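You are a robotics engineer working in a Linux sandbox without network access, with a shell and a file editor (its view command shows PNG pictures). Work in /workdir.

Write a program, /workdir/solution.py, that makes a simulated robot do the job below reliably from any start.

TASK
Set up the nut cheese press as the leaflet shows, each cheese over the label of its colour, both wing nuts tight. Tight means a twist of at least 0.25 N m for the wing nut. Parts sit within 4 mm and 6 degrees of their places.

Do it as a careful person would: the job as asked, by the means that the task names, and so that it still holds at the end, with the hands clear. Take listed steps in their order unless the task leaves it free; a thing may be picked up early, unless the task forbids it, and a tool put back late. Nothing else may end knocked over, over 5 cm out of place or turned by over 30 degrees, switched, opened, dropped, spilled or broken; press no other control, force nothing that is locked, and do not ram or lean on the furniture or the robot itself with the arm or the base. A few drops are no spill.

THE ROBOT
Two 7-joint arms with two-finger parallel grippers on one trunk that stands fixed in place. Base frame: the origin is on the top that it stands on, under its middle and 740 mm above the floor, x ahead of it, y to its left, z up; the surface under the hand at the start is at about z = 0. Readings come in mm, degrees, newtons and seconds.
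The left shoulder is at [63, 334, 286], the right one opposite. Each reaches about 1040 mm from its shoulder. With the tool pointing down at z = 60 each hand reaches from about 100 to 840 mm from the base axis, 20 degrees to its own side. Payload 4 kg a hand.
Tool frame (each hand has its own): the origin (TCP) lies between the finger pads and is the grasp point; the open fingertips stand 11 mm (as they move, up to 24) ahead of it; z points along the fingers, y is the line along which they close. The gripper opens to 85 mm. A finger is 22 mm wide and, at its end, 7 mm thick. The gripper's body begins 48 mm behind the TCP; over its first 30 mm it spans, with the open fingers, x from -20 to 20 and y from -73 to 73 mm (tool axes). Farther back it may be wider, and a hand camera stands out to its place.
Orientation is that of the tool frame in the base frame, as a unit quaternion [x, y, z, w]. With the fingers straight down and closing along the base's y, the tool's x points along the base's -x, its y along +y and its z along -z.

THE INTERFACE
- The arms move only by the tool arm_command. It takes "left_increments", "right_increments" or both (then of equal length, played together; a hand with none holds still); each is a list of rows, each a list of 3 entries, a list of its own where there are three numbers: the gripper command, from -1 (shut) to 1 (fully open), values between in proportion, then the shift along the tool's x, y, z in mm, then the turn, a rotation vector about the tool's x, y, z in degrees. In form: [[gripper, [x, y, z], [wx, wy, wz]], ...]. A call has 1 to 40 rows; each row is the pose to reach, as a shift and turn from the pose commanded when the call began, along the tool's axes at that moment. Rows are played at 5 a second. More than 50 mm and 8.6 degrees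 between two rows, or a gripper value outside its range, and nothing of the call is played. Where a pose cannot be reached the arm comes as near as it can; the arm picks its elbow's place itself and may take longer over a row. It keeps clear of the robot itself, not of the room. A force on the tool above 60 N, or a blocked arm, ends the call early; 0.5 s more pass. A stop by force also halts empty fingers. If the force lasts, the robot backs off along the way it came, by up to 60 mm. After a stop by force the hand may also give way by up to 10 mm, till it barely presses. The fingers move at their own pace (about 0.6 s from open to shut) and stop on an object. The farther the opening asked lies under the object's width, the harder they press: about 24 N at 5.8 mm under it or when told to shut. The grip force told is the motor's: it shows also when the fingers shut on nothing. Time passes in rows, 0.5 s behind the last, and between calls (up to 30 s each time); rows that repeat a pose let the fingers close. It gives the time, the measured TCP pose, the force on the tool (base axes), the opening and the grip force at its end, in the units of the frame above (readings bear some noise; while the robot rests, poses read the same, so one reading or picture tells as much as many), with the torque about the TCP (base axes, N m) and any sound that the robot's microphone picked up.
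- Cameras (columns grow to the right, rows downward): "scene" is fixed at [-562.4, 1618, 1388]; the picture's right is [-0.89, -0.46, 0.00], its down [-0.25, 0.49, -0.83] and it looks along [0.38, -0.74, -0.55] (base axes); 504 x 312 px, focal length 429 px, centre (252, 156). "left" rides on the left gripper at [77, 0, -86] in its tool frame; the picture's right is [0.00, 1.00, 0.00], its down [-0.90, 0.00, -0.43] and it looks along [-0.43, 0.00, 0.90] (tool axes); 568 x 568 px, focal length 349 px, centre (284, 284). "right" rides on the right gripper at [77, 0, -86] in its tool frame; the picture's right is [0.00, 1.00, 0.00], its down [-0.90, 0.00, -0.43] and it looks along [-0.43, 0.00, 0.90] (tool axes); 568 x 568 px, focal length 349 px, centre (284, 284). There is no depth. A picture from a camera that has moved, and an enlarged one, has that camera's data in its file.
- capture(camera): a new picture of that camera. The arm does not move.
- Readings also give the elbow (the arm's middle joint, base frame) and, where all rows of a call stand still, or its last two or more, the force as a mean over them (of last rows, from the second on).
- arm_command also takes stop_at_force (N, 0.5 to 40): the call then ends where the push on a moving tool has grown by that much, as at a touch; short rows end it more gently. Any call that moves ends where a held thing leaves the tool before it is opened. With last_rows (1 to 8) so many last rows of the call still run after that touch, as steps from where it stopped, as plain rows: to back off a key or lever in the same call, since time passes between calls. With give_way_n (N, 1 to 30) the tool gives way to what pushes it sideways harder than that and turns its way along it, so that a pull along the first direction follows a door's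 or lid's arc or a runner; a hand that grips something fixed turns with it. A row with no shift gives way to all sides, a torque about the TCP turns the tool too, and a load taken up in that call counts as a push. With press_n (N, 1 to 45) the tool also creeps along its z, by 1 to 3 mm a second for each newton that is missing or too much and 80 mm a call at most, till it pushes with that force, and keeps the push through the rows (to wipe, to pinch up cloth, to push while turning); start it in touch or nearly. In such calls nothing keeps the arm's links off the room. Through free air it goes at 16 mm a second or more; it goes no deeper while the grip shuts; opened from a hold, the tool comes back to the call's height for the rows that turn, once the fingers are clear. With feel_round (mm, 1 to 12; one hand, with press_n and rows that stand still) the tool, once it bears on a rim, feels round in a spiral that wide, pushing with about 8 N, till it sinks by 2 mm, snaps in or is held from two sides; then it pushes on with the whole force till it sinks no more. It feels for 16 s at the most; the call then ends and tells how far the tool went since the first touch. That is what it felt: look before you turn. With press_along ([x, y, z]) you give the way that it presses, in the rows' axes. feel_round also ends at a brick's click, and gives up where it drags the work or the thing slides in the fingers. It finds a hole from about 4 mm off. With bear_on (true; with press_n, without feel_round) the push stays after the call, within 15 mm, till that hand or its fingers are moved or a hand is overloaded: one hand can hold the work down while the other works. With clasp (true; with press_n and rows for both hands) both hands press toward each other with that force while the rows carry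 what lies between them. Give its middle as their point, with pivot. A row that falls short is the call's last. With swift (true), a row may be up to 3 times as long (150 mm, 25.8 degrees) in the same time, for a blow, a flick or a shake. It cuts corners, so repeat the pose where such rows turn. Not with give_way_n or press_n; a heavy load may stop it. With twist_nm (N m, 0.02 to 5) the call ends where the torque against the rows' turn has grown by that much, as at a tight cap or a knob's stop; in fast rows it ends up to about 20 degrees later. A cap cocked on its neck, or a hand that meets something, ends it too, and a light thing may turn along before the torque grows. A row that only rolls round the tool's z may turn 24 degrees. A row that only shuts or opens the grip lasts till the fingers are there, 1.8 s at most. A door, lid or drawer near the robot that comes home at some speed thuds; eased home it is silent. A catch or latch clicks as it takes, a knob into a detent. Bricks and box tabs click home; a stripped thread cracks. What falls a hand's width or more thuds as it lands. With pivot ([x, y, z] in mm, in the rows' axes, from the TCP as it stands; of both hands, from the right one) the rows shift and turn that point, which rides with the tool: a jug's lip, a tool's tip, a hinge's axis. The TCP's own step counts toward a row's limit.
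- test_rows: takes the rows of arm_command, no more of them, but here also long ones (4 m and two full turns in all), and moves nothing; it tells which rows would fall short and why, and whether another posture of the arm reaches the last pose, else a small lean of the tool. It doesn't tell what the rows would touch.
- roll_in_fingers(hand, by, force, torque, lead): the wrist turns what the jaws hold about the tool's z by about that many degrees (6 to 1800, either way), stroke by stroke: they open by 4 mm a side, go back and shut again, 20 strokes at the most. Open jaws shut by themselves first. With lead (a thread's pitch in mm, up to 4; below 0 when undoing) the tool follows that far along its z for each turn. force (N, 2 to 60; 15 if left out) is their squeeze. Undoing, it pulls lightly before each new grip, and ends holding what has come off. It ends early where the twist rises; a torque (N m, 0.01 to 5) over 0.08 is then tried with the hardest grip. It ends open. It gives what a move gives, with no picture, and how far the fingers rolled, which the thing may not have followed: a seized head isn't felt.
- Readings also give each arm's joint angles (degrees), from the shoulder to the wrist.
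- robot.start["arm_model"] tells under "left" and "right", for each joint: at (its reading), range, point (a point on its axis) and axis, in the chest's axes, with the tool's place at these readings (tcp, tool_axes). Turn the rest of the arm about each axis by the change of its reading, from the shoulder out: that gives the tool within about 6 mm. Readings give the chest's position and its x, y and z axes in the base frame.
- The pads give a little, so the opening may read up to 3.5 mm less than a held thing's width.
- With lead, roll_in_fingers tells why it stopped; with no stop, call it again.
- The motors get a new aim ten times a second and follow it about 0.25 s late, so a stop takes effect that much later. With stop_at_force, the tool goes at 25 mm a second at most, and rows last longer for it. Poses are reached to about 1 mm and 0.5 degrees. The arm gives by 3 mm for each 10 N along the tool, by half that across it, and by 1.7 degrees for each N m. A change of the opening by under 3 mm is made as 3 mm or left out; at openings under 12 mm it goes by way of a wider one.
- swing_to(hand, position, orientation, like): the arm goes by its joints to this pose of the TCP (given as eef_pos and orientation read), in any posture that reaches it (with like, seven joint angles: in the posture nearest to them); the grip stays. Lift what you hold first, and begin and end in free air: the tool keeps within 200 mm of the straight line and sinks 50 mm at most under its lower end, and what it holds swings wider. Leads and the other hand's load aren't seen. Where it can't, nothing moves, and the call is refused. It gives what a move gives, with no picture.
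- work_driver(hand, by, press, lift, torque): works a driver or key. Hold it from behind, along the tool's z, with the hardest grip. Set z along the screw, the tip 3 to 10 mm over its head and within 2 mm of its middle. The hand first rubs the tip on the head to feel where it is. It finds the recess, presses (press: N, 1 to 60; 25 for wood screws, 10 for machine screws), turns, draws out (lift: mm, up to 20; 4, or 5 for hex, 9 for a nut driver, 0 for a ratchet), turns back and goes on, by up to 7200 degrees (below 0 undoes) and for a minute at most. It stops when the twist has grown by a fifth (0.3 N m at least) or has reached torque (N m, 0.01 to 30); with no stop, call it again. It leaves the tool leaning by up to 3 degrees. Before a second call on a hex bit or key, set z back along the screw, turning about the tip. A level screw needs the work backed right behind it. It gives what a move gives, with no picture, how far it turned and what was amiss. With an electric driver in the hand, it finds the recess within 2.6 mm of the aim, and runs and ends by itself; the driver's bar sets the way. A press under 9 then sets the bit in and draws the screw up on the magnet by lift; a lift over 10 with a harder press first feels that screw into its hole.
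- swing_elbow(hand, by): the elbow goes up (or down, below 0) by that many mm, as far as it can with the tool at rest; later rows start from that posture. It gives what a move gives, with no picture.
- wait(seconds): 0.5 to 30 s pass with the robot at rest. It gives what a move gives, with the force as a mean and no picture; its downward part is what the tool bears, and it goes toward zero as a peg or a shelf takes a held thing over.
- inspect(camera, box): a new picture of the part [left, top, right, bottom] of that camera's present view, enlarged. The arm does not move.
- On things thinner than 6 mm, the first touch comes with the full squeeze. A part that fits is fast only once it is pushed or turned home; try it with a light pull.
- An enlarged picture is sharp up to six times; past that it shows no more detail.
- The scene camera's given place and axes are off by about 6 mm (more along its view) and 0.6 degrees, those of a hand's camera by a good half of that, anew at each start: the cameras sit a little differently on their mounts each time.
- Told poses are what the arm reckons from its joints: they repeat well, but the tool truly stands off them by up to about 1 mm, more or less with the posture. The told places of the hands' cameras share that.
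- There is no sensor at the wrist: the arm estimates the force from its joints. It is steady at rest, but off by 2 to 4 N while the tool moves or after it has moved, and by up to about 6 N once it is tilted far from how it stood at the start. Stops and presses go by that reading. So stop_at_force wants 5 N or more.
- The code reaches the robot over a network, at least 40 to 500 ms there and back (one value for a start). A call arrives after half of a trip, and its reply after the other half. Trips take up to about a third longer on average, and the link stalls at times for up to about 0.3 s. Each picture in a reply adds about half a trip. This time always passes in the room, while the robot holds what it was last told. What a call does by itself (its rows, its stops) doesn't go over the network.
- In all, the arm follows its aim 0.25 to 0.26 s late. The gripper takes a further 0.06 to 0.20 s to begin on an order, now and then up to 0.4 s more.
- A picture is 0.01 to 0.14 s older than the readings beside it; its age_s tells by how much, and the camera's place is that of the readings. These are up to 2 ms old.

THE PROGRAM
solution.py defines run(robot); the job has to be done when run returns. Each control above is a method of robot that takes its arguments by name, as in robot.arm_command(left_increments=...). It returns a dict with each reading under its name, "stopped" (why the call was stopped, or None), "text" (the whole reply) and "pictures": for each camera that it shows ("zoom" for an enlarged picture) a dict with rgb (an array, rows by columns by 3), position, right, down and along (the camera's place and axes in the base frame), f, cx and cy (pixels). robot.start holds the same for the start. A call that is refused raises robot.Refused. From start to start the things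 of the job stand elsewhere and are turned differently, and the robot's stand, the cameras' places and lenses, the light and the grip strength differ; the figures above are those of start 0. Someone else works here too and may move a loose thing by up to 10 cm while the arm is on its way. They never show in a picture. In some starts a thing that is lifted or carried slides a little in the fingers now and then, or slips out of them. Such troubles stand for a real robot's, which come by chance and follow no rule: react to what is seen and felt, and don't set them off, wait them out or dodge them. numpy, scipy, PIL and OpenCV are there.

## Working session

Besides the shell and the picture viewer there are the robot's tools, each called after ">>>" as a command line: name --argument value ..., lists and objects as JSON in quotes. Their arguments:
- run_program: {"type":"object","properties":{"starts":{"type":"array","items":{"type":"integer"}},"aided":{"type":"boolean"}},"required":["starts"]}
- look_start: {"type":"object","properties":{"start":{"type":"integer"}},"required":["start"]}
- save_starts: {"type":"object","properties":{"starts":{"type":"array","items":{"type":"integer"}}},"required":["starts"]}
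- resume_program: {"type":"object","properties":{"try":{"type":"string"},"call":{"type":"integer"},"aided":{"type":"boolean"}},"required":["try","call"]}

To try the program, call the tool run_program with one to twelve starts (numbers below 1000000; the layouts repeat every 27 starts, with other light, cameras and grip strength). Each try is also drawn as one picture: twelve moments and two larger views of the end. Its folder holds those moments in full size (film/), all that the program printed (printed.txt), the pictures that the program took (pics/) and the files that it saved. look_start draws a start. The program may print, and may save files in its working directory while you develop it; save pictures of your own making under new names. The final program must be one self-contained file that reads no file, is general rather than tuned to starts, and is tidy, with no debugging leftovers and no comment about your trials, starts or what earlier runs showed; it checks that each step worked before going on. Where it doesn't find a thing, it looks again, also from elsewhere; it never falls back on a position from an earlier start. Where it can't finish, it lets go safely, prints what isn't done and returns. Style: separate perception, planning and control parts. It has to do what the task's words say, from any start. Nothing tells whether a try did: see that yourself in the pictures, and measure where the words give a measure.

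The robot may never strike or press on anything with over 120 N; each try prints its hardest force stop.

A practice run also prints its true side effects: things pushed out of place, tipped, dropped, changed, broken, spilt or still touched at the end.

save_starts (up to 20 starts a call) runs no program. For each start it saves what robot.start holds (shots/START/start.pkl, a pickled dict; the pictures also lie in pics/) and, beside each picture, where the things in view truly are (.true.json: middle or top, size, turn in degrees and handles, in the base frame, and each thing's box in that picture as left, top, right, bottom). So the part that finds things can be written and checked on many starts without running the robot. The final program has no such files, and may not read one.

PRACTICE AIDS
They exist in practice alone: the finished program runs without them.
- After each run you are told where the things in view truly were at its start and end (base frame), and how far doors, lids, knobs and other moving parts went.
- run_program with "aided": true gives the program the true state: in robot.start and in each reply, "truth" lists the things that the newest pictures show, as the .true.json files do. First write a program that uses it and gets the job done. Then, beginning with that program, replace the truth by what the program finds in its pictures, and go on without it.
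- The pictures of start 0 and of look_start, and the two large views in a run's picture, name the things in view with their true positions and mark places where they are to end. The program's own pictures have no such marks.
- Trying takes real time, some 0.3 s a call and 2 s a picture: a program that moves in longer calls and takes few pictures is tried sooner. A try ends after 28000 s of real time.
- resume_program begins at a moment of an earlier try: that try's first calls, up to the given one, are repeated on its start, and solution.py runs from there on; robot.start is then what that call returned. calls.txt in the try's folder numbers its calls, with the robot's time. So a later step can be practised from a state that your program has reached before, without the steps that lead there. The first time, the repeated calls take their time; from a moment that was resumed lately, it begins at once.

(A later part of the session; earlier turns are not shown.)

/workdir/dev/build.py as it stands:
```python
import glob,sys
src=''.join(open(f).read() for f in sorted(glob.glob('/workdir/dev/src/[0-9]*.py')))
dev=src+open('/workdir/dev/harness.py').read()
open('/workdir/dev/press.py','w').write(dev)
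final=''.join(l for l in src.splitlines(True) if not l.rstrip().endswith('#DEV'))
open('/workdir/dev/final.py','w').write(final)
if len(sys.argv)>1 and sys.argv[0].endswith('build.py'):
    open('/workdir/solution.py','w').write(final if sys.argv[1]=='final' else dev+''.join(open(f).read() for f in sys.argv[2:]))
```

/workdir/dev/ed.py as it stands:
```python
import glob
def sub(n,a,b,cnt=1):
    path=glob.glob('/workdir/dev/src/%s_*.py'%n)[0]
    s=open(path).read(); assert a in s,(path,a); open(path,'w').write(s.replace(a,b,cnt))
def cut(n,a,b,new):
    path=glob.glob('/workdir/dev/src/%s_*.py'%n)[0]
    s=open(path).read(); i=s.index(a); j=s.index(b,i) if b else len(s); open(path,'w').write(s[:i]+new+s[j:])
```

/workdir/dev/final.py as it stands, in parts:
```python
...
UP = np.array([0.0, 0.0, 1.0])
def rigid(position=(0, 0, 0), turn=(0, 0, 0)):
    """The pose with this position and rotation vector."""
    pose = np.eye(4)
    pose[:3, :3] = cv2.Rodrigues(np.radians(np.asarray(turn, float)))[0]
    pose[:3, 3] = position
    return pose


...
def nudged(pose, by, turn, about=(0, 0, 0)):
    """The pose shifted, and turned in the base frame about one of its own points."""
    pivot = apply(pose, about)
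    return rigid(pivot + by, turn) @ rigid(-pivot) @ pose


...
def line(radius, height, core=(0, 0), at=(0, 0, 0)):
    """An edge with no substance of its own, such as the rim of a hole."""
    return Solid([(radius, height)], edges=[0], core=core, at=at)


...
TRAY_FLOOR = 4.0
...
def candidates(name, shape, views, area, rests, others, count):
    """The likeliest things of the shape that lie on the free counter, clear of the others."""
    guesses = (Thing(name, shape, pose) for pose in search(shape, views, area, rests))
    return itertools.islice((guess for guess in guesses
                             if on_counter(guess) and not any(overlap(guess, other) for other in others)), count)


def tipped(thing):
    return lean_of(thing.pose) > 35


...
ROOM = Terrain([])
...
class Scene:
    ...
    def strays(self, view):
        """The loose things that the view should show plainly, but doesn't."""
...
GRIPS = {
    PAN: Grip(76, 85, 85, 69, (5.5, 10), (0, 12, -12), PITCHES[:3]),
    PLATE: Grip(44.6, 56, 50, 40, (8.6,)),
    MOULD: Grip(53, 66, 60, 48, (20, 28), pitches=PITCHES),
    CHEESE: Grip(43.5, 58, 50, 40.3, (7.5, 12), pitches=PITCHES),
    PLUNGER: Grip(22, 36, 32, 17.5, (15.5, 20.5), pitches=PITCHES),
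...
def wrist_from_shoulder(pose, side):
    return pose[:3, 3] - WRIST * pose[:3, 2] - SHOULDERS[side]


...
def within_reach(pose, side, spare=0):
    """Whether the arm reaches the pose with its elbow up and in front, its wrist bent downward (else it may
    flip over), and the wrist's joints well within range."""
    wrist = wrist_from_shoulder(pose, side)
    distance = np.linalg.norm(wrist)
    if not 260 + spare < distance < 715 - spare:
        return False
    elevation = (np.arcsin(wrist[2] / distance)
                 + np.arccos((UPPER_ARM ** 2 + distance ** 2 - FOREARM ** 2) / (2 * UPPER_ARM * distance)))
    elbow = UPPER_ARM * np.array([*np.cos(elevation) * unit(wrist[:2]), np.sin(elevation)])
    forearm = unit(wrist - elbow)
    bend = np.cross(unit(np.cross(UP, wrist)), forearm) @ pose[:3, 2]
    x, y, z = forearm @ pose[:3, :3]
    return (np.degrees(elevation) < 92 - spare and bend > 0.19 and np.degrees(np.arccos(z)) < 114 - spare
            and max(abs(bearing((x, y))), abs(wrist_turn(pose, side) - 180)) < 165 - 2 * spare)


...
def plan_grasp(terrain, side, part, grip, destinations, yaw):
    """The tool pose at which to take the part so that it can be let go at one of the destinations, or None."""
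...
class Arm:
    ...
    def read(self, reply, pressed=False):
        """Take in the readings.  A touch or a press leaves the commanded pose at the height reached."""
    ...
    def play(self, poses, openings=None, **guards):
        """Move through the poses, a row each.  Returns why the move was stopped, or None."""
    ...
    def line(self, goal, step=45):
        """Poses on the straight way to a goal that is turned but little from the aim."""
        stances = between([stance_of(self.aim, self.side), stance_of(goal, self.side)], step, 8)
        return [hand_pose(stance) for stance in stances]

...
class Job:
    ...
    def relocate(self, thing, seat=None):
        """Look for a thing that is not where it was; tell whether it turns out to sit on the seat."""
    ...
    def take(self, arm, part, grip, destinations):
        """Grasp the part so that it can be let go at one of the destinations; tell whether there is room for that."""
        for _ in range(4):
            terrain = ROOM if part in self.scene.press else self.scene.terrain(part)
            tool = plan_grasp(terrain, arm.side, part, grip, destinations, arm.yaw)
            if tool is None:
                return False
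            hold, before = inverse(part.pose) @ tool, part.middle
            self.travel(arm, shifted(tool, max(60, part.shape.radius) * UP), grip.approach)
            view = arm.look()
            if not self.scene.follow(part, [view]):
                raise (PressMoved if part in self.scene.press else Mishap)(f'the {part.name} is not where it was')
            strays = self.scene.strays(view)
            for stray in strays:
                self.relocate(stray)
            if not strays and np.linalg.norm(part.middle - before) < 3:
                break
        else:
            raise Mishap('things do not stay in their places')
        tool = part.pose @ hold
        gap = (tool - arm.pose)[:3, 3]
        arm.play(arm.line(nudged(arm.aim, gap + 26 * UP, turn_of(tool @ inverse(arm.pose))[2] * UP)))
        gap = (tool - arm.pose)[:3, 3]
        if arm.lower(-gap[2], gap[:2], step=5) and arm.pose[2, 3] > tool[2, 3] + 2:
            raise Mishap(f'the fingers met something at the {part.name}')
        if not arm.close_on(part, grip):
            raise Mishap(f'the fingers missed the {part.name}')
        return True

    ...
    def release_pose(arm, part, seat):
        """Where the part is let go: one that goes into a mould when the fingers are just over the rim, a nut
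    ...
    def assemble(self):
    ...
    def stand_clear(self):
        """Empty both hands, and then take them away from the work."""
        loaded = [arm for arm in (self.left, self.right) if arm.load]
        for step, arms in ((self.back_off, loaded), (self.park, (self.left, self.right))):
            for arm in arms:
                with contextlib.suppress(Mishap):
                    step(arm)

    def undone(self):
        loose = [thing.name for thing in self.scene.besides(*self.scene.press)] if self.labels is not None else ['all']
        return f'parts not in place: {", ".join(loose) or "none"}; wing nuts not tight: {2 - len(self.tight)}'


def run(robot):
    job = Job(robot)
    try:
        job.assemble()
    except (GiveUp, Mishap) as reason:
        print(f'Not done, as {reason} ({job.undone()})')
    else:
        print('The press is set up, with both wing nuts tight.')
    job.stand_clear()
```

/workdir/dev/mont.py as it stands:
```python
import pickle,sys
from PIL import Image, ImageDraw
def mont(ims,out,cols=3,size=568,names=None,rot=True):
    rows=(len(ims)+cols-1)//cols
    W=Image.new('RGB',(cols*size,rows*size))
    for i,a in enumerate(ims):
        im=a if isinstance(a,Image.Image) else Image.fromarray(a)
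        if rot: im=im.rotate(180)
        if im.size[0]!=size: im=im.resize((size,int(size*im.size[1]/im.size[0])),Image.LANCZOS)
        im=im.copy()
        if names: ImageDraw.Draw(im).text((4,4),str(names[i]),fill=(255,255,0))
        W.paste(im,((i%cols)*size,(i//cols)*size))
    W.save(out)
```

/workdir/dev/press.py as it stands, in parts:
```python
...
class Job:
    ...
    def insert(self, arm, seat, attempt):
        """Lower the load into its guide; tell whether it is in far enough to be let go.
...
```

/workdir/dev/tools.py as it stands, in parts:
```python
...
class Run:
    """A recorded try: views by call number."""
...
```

```bash
cd /workdir; grep -n "stray" runs/033_start8/log.txt | head -5; grep -l "stray" runs/*/log.txt | head -30; cat /tmp/v2.py | head -40; sed -n '/^#4[0-9] /p' runs/035_start25/log.txt | grep -v "peak\| find \|fallen" | cut -c1-330
```

```text
115:#25 stray drain plate 0.04 | err [-0.4  0.9  0. ] tilt 0
157:#31 stray drain plate 0.05 | err [-0.4  0.8  0. ] tilt 0
219:#37 stray drain plate 0.04 | err [-0.3  0.7  0. ] tilt 0
283:#43 stray drain plate 0.05 | err [-0.2  1.   0. ] tilt 0
392:#59 stray drain plate 0.04 | err [-0.4  0.8  0. ] tilt 0
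runs/010_start15/log.txt
runs/010_start9/log.txt
runs/011_start20/log.txt
runs/012_start19/log.txt
runs/033_start8/log.txt
import sys; sys.path.insert(0,'/workdir/dev')
from tools import *
ims=[]
for a in sys.argv[1:]:
    r,n=a.split(':'); v=Run(r).view(int(n)); im=v.rgb.astype(np.uint8).copy(); cv2.putText(im,a,(5,25),0,.8,(255,255,0),2); ims.append(im)
while len(ims)>3 and len(ims)%3: ims.append(0*ims[0])
im=np.vstack([np.hstack(ims[k:k+3]) for k in range(0,len(ims),3)])
cv2.imwrite('/tmp/m.png',im[...,::-1])
#40    r t=1099.9 n=24 [455.   75.4  46.9 285.5 -42.1 -11.6] e [-0.51 -0.03 -0.2 ] [-0.1 -0.1 -0. ] w 15.90 13.80 F [-0.1 -1.4  1.6] Tz 0.02 sw -2 q7 42 
#41    r t=1101.9 n=5 [455.9  75.5  29.7 285.2 -42.4 -11.5] e [0.39 0.07 2.6 ] [-0.3 -0.2 -0.2] w 15.90 14.10 F [-3.  -1.8  6.7] Tz 0.13 sw -2 q7 41 stop_at_force
#42    r t=1104.3 n=4 [455.3  75.2  81.8 285.8 -42.  -11.5] e [-0.21 -0.23 -0.3 ] [0.  0.2 0.2] w 25.10 0.00 F [ 0.3 -0.9 -0.1] Tz -0.13 sw -2 q7 44 
#43    r t=1105.7 n=11 [455.3  75.8 105.1 285.8 -41.9 -11.6] e [  5.44   2.18 -49.54] [-40.2 -16.7 -13.5] w 25.10 0.10 F [-0.1 -1.1  0.3] Tz -0.13 sw -2 q7 45 
#44    r t=1107.3 n=2 [455.3  75.4 104.6 285.7 -42.  -11.5] e [  0.   -0.4 -30.5] [-0.1  0.  -0.2] w 85.30 0.00 F [-0.2 -0.8  1. ] Tz -0.10 sw -2 q7 45 
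#46    r t=1109.3 n=21 [455.4  75.4 104.7 285.7 -42.  -11.5] e [-31.96  23.43 -49.94] [-39.7  30.5  99.9] w 85.30 0.10 F [-0.2 -0.6  0.9] Tz -0.10 sw -1 q7 45 
#47    r t=1110.4 n=2 [455.4  75.4 104.6 285.7 -42.  -11.5] e [  0.    0.  -30.1] [-0. -0.  0.] w 85.30 0.10 F [-0.1 -0.6  0.7] Tz -0.11 sw -1 q7 45 
#48 sought spring 0.73 [461.29  49.14  13.2 ] 0.00 | err [ 115.3  185.1 -119.8] tilt 180
#48 grasp spring 58.69 [461.29  49.14  29.96 300.    -0.    -0.  ]
#49    r t=1122.0 n=9 [461.1  49.2  90.8 299.9  -0.2  -0.3] e [-0.19  0.06  0.84] [-0.2 -0.3 -0.1] w 30.00 0.10 F [ 0.4 -2.9  2.5] Tz -0.02 sw -15 q7 64 
```

```bash
cd /workdir; python - <<'E'
import sys; sys.path.insert(0,'/workdir/dev')
from tools import *
r=Run('035_start25')
for n in (43,44,46,47,49):
    name,kw,rep=r.calls[n-1]
    print(n,name,{k:(len(v) if isinstance(v,list) else v) for k,v in kw.items()}, rep.get('stopped')); print(rep['text'][:900]); print(rep['right_joint angles'])
print(Run('035_start25').calls[0][2].keys())
E
python /tmp/v2.py 033_start8:25
```

```text
43 arm_command {'right_increments': 11} None
time_s: 1105.7
left_eef_pos: [420.2, 380.2, 229.9]
left_orientation: [0.866, -0.499, 0.0, 0.0]
left_force: [-1.7, 0.4, 0.6]
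left_ft_torque: [-0.04, -0.21, 0.02]
left_grip_width: 59.9
left_gripper_force: 0.1
left_joint angles: [17.5, 13.2, 31.4, 108.3, -7.8, 60.5, 77.0]
left_elbow: [157.1, 305.9, 695.1]
right_eef_pos: [455.3, 75.8, 105.1]
right_orientation: [0.56, 0.741, -0.225, 0.294]
right_force: [-0.1, -1.1, 0.3]
right_ft_torque: [-0.04, 0.13, -0.13]
right_grip_width: 25.1
right_gripper_force: 0.1
right_joint angles: [61.3, 71.0, 1.4, 36.2, 28.8, 104.5, 44.7]
right_elbow: [256.1, 16.0, 423.1]
right hand out of reach, approached as far as the arm can: row 1 (row 1: the arm would meet the other arm; short by 3.0 mm and 0.0 degrees)
right joints allow a turn about the tool's z of: [240.0, -140.0]
chest position: [0.2, -0.0, 285.9]
chest axes: [[1.0, 0.0, 0.0], [0.0, 1.0, 0.0], [0.0, 0.0, 
[61.3, 71.0, 1.4, 36.2, 28.8, 104.5, 44.7]
44 arm_command {'right_increments': 2} None
time_s: 1107.3
left_eef_pos: [420.2, 380.1, 229.9]
left_orientation: [0.866, -0.499, 0.0, 0.0]
left_force: [-1.7, 0.5, 0.6]
left_ft_torque: [-0.05, -0.21, 0.03]
left_grip_width: 59.9
left_gripper_force: 0.0
left_joint angles: [17.5, 13.2, 31.4, 108.3, -7.8, 60.5, 77.0]
left_elbow: [157.1, 305.9, 695.1]
right_eef_pos: [455.3, 75.4, 104.6]
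right_orientation: [0.561, 0.74, -0.226, 0.294]
right_force: [-0.2, -0.8, 1.0]
right_ft_torque: [0.02, 0.09, -0.1]
right_grip_width: 85.3
right_gripper_force: 0.0
right_joint angles: [61.2, 71.2, 1.5, 35.8, 28.8, 104.8, 44.7]
right_elbow: [255.9, 17.0, 421.0]
right hand out of reach, approached as far as the arm can: row 1 (row 1: the arm would meet the other arm; short by 15.0 mm and 0.0 degrees)
right joints allow a turn about the tool's z of: [240.0, -140.0]
chest position: [0.2, -0.0, 285.9]
chest axes: [[1.0, 0.0, 0.0], [0.0, 1.0, 0.0], [0.0, 0.0, 1
[61.2, 71.2, 1.5, 35.8, 28.8, 104.8, 44.7]
46 arm_command {'right_increments': 21} None
time_s: 1109.3
left_eef_pos: [420.2, 380.2, 229.9]
left_orientation: [0.866, -0.499, 0.0, 0.0]
left_force: [-1.7, 0.4, 0.5]
left_ft_torque: [-0.04, -0.2, 0.03]
left_grip_width: 59.9
left_gripper_force: 0.0
left_joint angles: [17.5, 13.2, 31.4, 108.3, -7.8, 60.5, 77.0]
left_elbow: [157.1, 305.9, 695.1]
right_eef_pos: [455.4, 75.4, 104.7]
right_orientation: [0.561, 0.74, -0.226, 0.294]
right_force: [-0.2, -0.6, 0.9]
right_ft_torque: [0.01, 0.08, -0.1]
right_grip_width: 85.3
right_gripper_force: 0.1
right_joint angles: [61.2, 71.2, 1.5, 35.8, 28.8, 104.8, 44.7]
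right_elbow: [255.9, 17.0, 421.0]
right hand out of reach, approached as far as the arm can: row 1 (row 1: the arm would meet the other arm; short by 27.0 mm and 0.0 degrees)
right joints allow a turn about the tool's z of: [240.0, -140.0]
chest position: [0.2, -0.0, 285.9]
chest axes: [[1.0, 0.0, 0.0], [0.0, 1.0, 0.0], [0.0, 0.0, 1.
[61.2, 71.2, 1.5, 35.8, 28.8, 104.8, 44.7]
47 arm_command {'right_increments': 2} None
time_s: 1110.4
left_eef_pos: [420.2, 380.1, 229.9]
left_orientation: [0.866, -0.499, 0.0, 0.0]
left_force: [-1.7, 0.5, 0.6]
left_ft_torque: [-0.05, -0.2, 0.03]
left_grip_width: 59.9
left_gripper_force: 0.1
left_joint angles: [17.5, 13.2, 31.4, 108.3, -7.8, 60.5, 77.0]
left_elbow: [157.1, 305.9, 695.1]
right_eef_pos: [455.4, 75.4, 104.6]
right_orientation: [0.561, 0.74, -0.226, 0.294]
right_force: [-0.1, -0.6, 0.7]
right_ft_torque: [0.0, 0.09, -0.11]
right_grip_width: 85.3
right_gripper_force: 0.1
right_joint angles: [61.2, 71.2, 1.5, 35.8, 28.8, 104.8, 44.7]
right_elbow: [255.9, 17.0, 421.0]
right hand out of reach, approached as far as the arm can: row 1 (row 1: the arm would meet the other arm; short by 15.0 mm and 0.0 degrees)
right joints allow a turn about the tool's z of: [240.0, -140.0]
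chest position: [0.2, -0.0, 285.9]
chest axes: [[1.0, 0.0, 0.0], [0.0, 1.0, 0.0], [0.0, 0.0, 1.
[61.2, 71.2, 1.5, 35.8, 28.8, 104.8, 44.7]
49 arm_command {'right_increments': 9} None
time_s: 1122.0
left_eef_pos: [420.3, 380.0, 230.0]
left_orientation: [0.866, -0.499, 0.001, -0.001]
left_force: [-1.7, 0.5, 0.6]
left_ft_torque: [-0.04, -0.2, 0.02]
left_grip_width: 59.9
left_gripper_force: 0.0
left_joint angles: [17.5, 13.2, 31.4, 108.3, -7.8, 60.5, 77.0]
left_elbow: [157.1, 305.9, 695.1]
right_eef_pos: [461.1, 49.2, 90.8]
right_orientation: [0.501, 0.866, 0.0, 0.003]
right_force: [0.4, -2.9, 2.5]
right_ft_torque: [0.45, 0.05, -0.02]
right_grip_width: 30.0
right_gripper_force: 0.1
right_joint angles: [33.5, 46.5, -18.0, 80.5, 16.1, 55.5, 64.5]
right_elbow: [315.8, -167.0, 577.0]
right joints allow a turn about the tool's z of: [290.0, -140.0]
chest position: [0.2, -0.0, 285.9]
chest axes: [[1.0, 0.0, 0.0], [0.0, 1.0, 0.0], [0.0, 0.0, 1.0]]
[33.5, 46.5, -18.0, 80.5, 16.1, 55.5, 64.5]
dict_keys(['stopped', 'text', 'time_s', 'left_eef_pos', 'left_orientation', 'left_force', 'left_mean force', 'left_ft_torque', 'left_grip_width', 'left_gripper_force', 'left_joint angles', 'left_elbow', 'right_eef_pos', 'right_orientation', 'right_force', 'right_mean force', 'right_ft_torque', 'right_grip_width', 'right_gripper_force', 'right_joint angles', 'right_elbow', "right joints allow a turn about the tool's z of", 'chest position', 'chest axes', 'truth', 'pictures'])
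```

View /tmp/m.png

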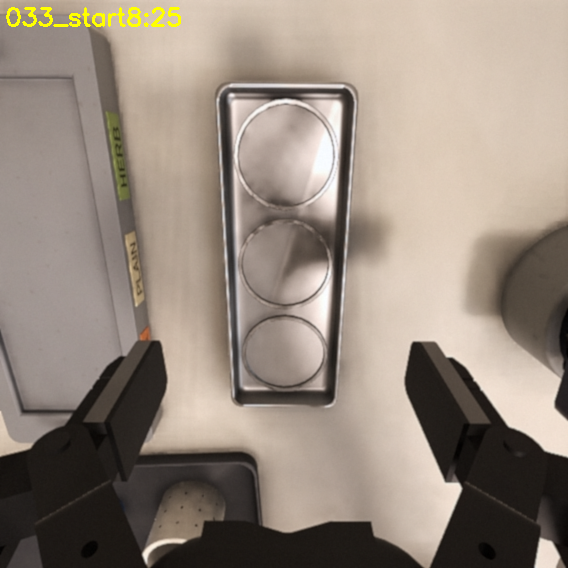

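```bash
cd /workdir; cp -r dev/src dev/src_036; python - <<'E'
import sys; sys.path.insert(0,'/workdir/dev')
from ed import *
sub(7,'''tell whether there is room for that."""
        for _ in range(4):
            terrain = ROOM''','''tell whether there is room for that."""
        sought = []
        for _ in range(4):
            terrain = ROOM''')
sub(7,'''            strays = self.scene.strays(view)
            for stray in strays:
                self.relocate(stray)
''','''            strays = [stray for stray in self.scene.strays(view) if stray not in sought]
            for stray in strays:
                self.relocate(stray)
            sought += strays
''')
sub(5,'''    """Whether the arm reaches the pose with its elbow up and in front, its wrist bent downward (else it may
    flip over), and the wrist's joints well within range."""
    wrist = wrist_from_shoulder(pose, side)
    distance = np.linalg.norm(wrist)
    if not 260 + spare < distance < 715 - spare:
''','''    """Whether the arm reaches the pose clear of the other, with its elbow up and in front, its wrist bent
    downward (else it may flip over), and the wrist's joints well within range."""
    wrist = wrist_from_shoulder(pose, side)
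    distance = np.linalg.norm(wrist)
    if not 260 + spare < distance < 715 - spare or abs(wrist[1]) > 570:
''')
sub(7,'''        job.assemble()
    except (GiveUp, Mishap) as reason:
        print(f'Not done, as {reason} ({job.undone()})')
    else:
        print('The press is set up, with both wing nuts tight.')
    job.stand_clear()''','''        job.assemble()
        print('The press is set up, with both wing nuts tight.')
    except (GiveUp, Mishap) as reason:
        print(f'Not done, as {reason} ({job.undone()})')
    finally:
        job.stand_clear()''')
E
python dev/build.py; awk 'length>120{print FILENAME": "FNR": "$0}' dev/final.py; python -m pyflakes dev/final.py 2>&1 | head; python -m pycodestyle --max-line-length=120 dev/final.py 2>&1 | head
```

```text
dev/final.py: 611:     """Yield likely poses of the shape over the area (a pair of corners), the best first; it lies in one of the `rests`."""
dev/final.py: 701:     things = [thing for shape in shapes for thing in candidates('', shape, views, area, [rigid(TRAY_FLOOR * UP)], [], 3)]
dev/final.py: 1611:             arm.play(arm.line(nudged(arm.aim, (seat.pose - part.pose)[:3, 3] + (seat.entry + above) * UP, turn * UP), 20))
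dev/final.py: 1729:         hemmed_in = not tipped(part) and plan_grasp(self.scene.terrain(part, *neighbours), arm.side, part, GRIPS[part.shape],
python3.13: No module named pyflakes
python3.13: No module named pycodestyle
```

```bash
cd /workdir; python - <<'E'
import sys; sys.path.insert(0,'/workdir/dev')
from ed import *
sub(4,'''"""Yield likely poses of the shape over the area (a pair of corners), the best first; it lies in one of the `rests`."""''',
'''"""Yield likely poses of the shape in one of the `rests` over the area (a pair of corners), the best first."""''')
sub(4,'''    things = [thing for shape in shapes for thing in candidates('', shape, views, area, [rigid(TRAY_FLOOR * UP)], [], 3)]
''','''    on_tray = [rigid(TRAY_FLOOR * UP)]
    things = [thing for shape in shapes for thing in candidates('', shape, views, area, on_tray, [], 3)]
''')
sub(7,'''            arm.play(arm.line(nudged(arm.aim, (seat.pose - part.pose)[:3, 3] + (seat.entry + above) * UP, turn * UP), 20))
''','''            gap = (seat.pose - part.pose)[:3, 3] + (seat.entry + above) * UP
            arm.play(arm.line(nudged(arm.aim, gap, turn * UP), 20))
''')
sub(7,'''        hemmed_in = not tipped(part) and plan_grasp(self.scene.terrain(part, *neighbours), arm.side, part, GRIPS[part.shape],
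                                                    [self.release_pose(arm, part, seat)], arm.yaw) is not None
''','''        alone, goals = self.scene.terrain(part, *neighbours), [self.release_pose(arm, part, seat)]
        hemmed_in = (not tipped(part)
                     and plan_grasp(alone, arm.side, part, GRIPS[part.shape], goals, arm.yaw) is not None)
''')
E
python dev/build.py; awk 'length>120{print FILENAME": "FNR": "$0}' dev/final.py; python -m py_compile dev/final.py && python - <<'E'
import ast,re,builtins
src=open('/workdir/dev/final.py').read(); t=ast.parse(src)
names=[n.name for n in ast.walk(t) if isinstance(n,(ast.FunctionDef,ast.ClassDef))]
for n in t.body:
    if isinstance(n,ast.Assign):
        names+= [x.id for tt in n.targets for x in ast.walk(tt) if isinstance(x,ast.Name)]
    if isinstance(n,(ast.Import,ast.ImportFrom)): names+=[(a.asname or a.name) for a in n.names]
for n in names:
    if len(re.findall(r'\b'+n+r'\b',src))<2: print('unused',n)
stores={x.id for x in ast.walk(t) if isinstance(x,ast.Name) and isinstance(x.ctx,ast.Store)}|set(names)|{a.arg for x in ast.walk(t) if isinstance(x,ast.arguments) for a in x.args+x.kwonlyargs+[v for v in (x.vararg,x.kwarg) if v]}|{x.name for x in ast.walk(t) if isinstance(x,ast.ExceptHandler)}
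print('undefined',{x.id for x in ast.walk(t) if isinstance(x,ast.Name) and x.id not in stores and not hasattr(builtins,x.id)})
for f in ast.walk(t):
    if isinstance(f,ast.FunctionDef):
        st={x.id for x in ast.walk(f) if isinstance(x,ast.Name) and isinstance(x.ctx,ast.Store)}|{a.arg for a in f.args.args}
        ld={x.id for x in ast.walk(f) if isinstance(x,ast.Name) and isinstance(x.ctx,ast.Load)}
        if st-ld-{'_','self'}: print(f.name,'unused local',st-ld-{'_','self'})
attrs={x.attr for x in ast.walk(t) if isinstance(x,ast.Attribute) and isinstance(x.ctx,ast.Store)}-{x.attr for x in ast.walk(t) if isinstance(x,ast.Attribute) and isinstance(x.ctx,ast.Load)}
print('attrs',attrs)
E
wc -l dev/final.py; cat /tmp/t11.py | head -40; (time timeout 500 python /tmp/t11.py 3) 2>&1 | tail -12 | cut -c1-200
```

```text
unused run
undefined set()
attrs set()
1865 dev/final.py
import sys,time; sys.path.insert(0,'/workdir/dev')
from tools import *
press.ECHO=True
s=int(sys.argv[1])
V=load(f'runs/008_start{s}/log.pkl')
st=pickle.load(open(f'shots/{s}/start.pkl','rb'))
ROUTES=[]
class Fake:
    Refused=Exception
    def __init__(s): s.start=st; s.P={k:toolpose(st,k) for k in ('left','right')}; s.w={'left':85,'right':85}; s.t=0
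    def arm_command(s,**kw):
        side='left' if 'left_increments' in kw else 'right'; rows=kw[side+'_increments']; base=s.P[side]; prev=base; pts=[base[:3,3]]
        for g,p,r in rows:
            P=base@rigid(p,r); d=inverse(prev)@P; assert np.linalg.norm(d[:3,3])<=50 and (np.linalg.norm(turn_of(d))<=8.6 or np.linalg.norm(turn_of(d)[:2])<1e-4),(d,); prev=P; pts.append(P[:3,3])
        if getattr(J,side).load and len(rows)>8 and len(kw)==1: ROUTES.append((getattr(J,side).load.name,np.array(pts)))
        s.P[side]=P; s.t+=.5+.2*len(rows); s.w[side]=max((g+1)*42.5,s.held)
        r={'time_s':round(s.t,1),'stopped':'tug' if kw.get('stop_at_force')==8 else ('torque' if kw.get('twist_nm') and not kw.get('press_n') and J.right.load.pose[2,3]<140 else None),'text':''}
        for k,P in s.P.items():
            w=P[:3,3]-309.5*P[:3,2]
            r.update({k+'_eef_pos':P[:3,3],k+'_orientation':Rot.from_matrix(P[:3,:3]).as_quat(),k+'_grip_width':s.w[k],k+'_gripper_force':10,k+'_force':[0,0,0],k+'_ft_torque':[0,0,0],k+'_elbow':(w+SHOULDERS[k])/2+[0,0,300],k+'_joint angles':[60]*7})
        return r
    held=0
    def swing_elbow(s,**kw): return s.arm_command(**{kw['hand']+'_increments':[[1,[0,0,0],[0,0,0]]]})
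R=Fake(); J=Job(R)
q={'left':iter('mid label l0 l1 l2'.split()),'right':iter('r0 r1 r2 r3'.split())}
Arm.look=lambda a: V.get(next(q[a.side],None))
t0=time.time(); J.survey(); print('survey',time.time()-t0)
J.survey=lambda:None
Scene.follow=Scene.sits=lambda *a,**k:True
Scene.follow_rod=lambda *a:True
Scene.strays=lambda *a:[]
def ff(t,*a): t.fit=1; return t
press.fitted=press.as_held=ff
oi=Job.install
def inst(self,part,seat):
    R.held=GRIPS[part.shape].width; t=time.time(); r=oi(self,part,seat); print('cpu %.1f'%(time.time()-t)); return r
Job.install=inst
T0=J.scene.terrain()
try: J.assemble()
finally:
#0    r t=700.9 n=14 [ 344.8 -137.1  166.9  304.1    0.     0. ] e [-0. -0.  0.] [ 0.  0. -0.] w 52.00 10 F [0 0 0] Tz 0 sw 0 q7 60 
#0    r t=701.6 n=1 [ 344.8 -137.1  166.9  304.1    0.     0. ] e [-0. -0.  0.] [ 0.  0. -0.] w 17.60 10 F [0 0 0] Tz 0 sw 0 q7 60 
#0 nut [ 344.76 -137.11  139.83] 124.11 [ 0.   -0.   -0.62]
#0    r t=707.1 n=25 [ 344.8 -137.1  166.3  124.1   -0.     0. ] e [-0. -0.  0.] [-0.  0. -0.] w 17.60 10 F [0 0 0] Tz 0 sw -0 q7 60 twist_nm
#0    r t=708.0 n=2 [ 344.8 -137.1  166.3  124.1   -0.     0. ] e [-0. -0.  0.] [-0.  0. -0.] w 52.00 10 F [0 0 0] Tz 0 sw -0 q7 60 
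#0    r t=708.7 n=1 [ 344.8 -137.1  166.3  124.1   -0.     0. ] e [-0. -0.  0.] [-0.  0. -0.] w 17.60 10 F [0 0 0] Tz 0 sw -0 q7 60 
#0    r t=711.4 n=11 [ 344.8 -137.1  166.3  109.1   -0.     0. ] e [-0. -0.  0.] [-0.  0. -0.] w 17.60 10 F [0 0 0] Tz 0 sw -0 q7 60 twist_nm
#0    r t=712.7 n=4 [ 344.8 -137.1  221.3  109.1    0.     0. ] e [-0. -0.  0.] [ 0. -0. -0.] w 52.00 10 F [0 0 0] Tz 0 sw -0 q7 60 

real	1m1.634s
user	1m14.967s
sys	0m0.737s
```

```bash
cd /workdir; python dev/build.py dev; tail -5 solution.py
```

```text
        log(traceback.format_exc()); print(traceback.format_exc()[-600:])
    log('real %.0f s' % (time.time() - _T0))
    open('log.txt', 'w').write('\n'.join(_LOG) + '\n')
    pickle.dump(({k: v for k, v in robot.start.items() if k != 'pictures'}, _CALLS), open('calls.pkl', 'wb'))
    pickle.dump(_STATES, open('states.pkl', 'wb'))
```

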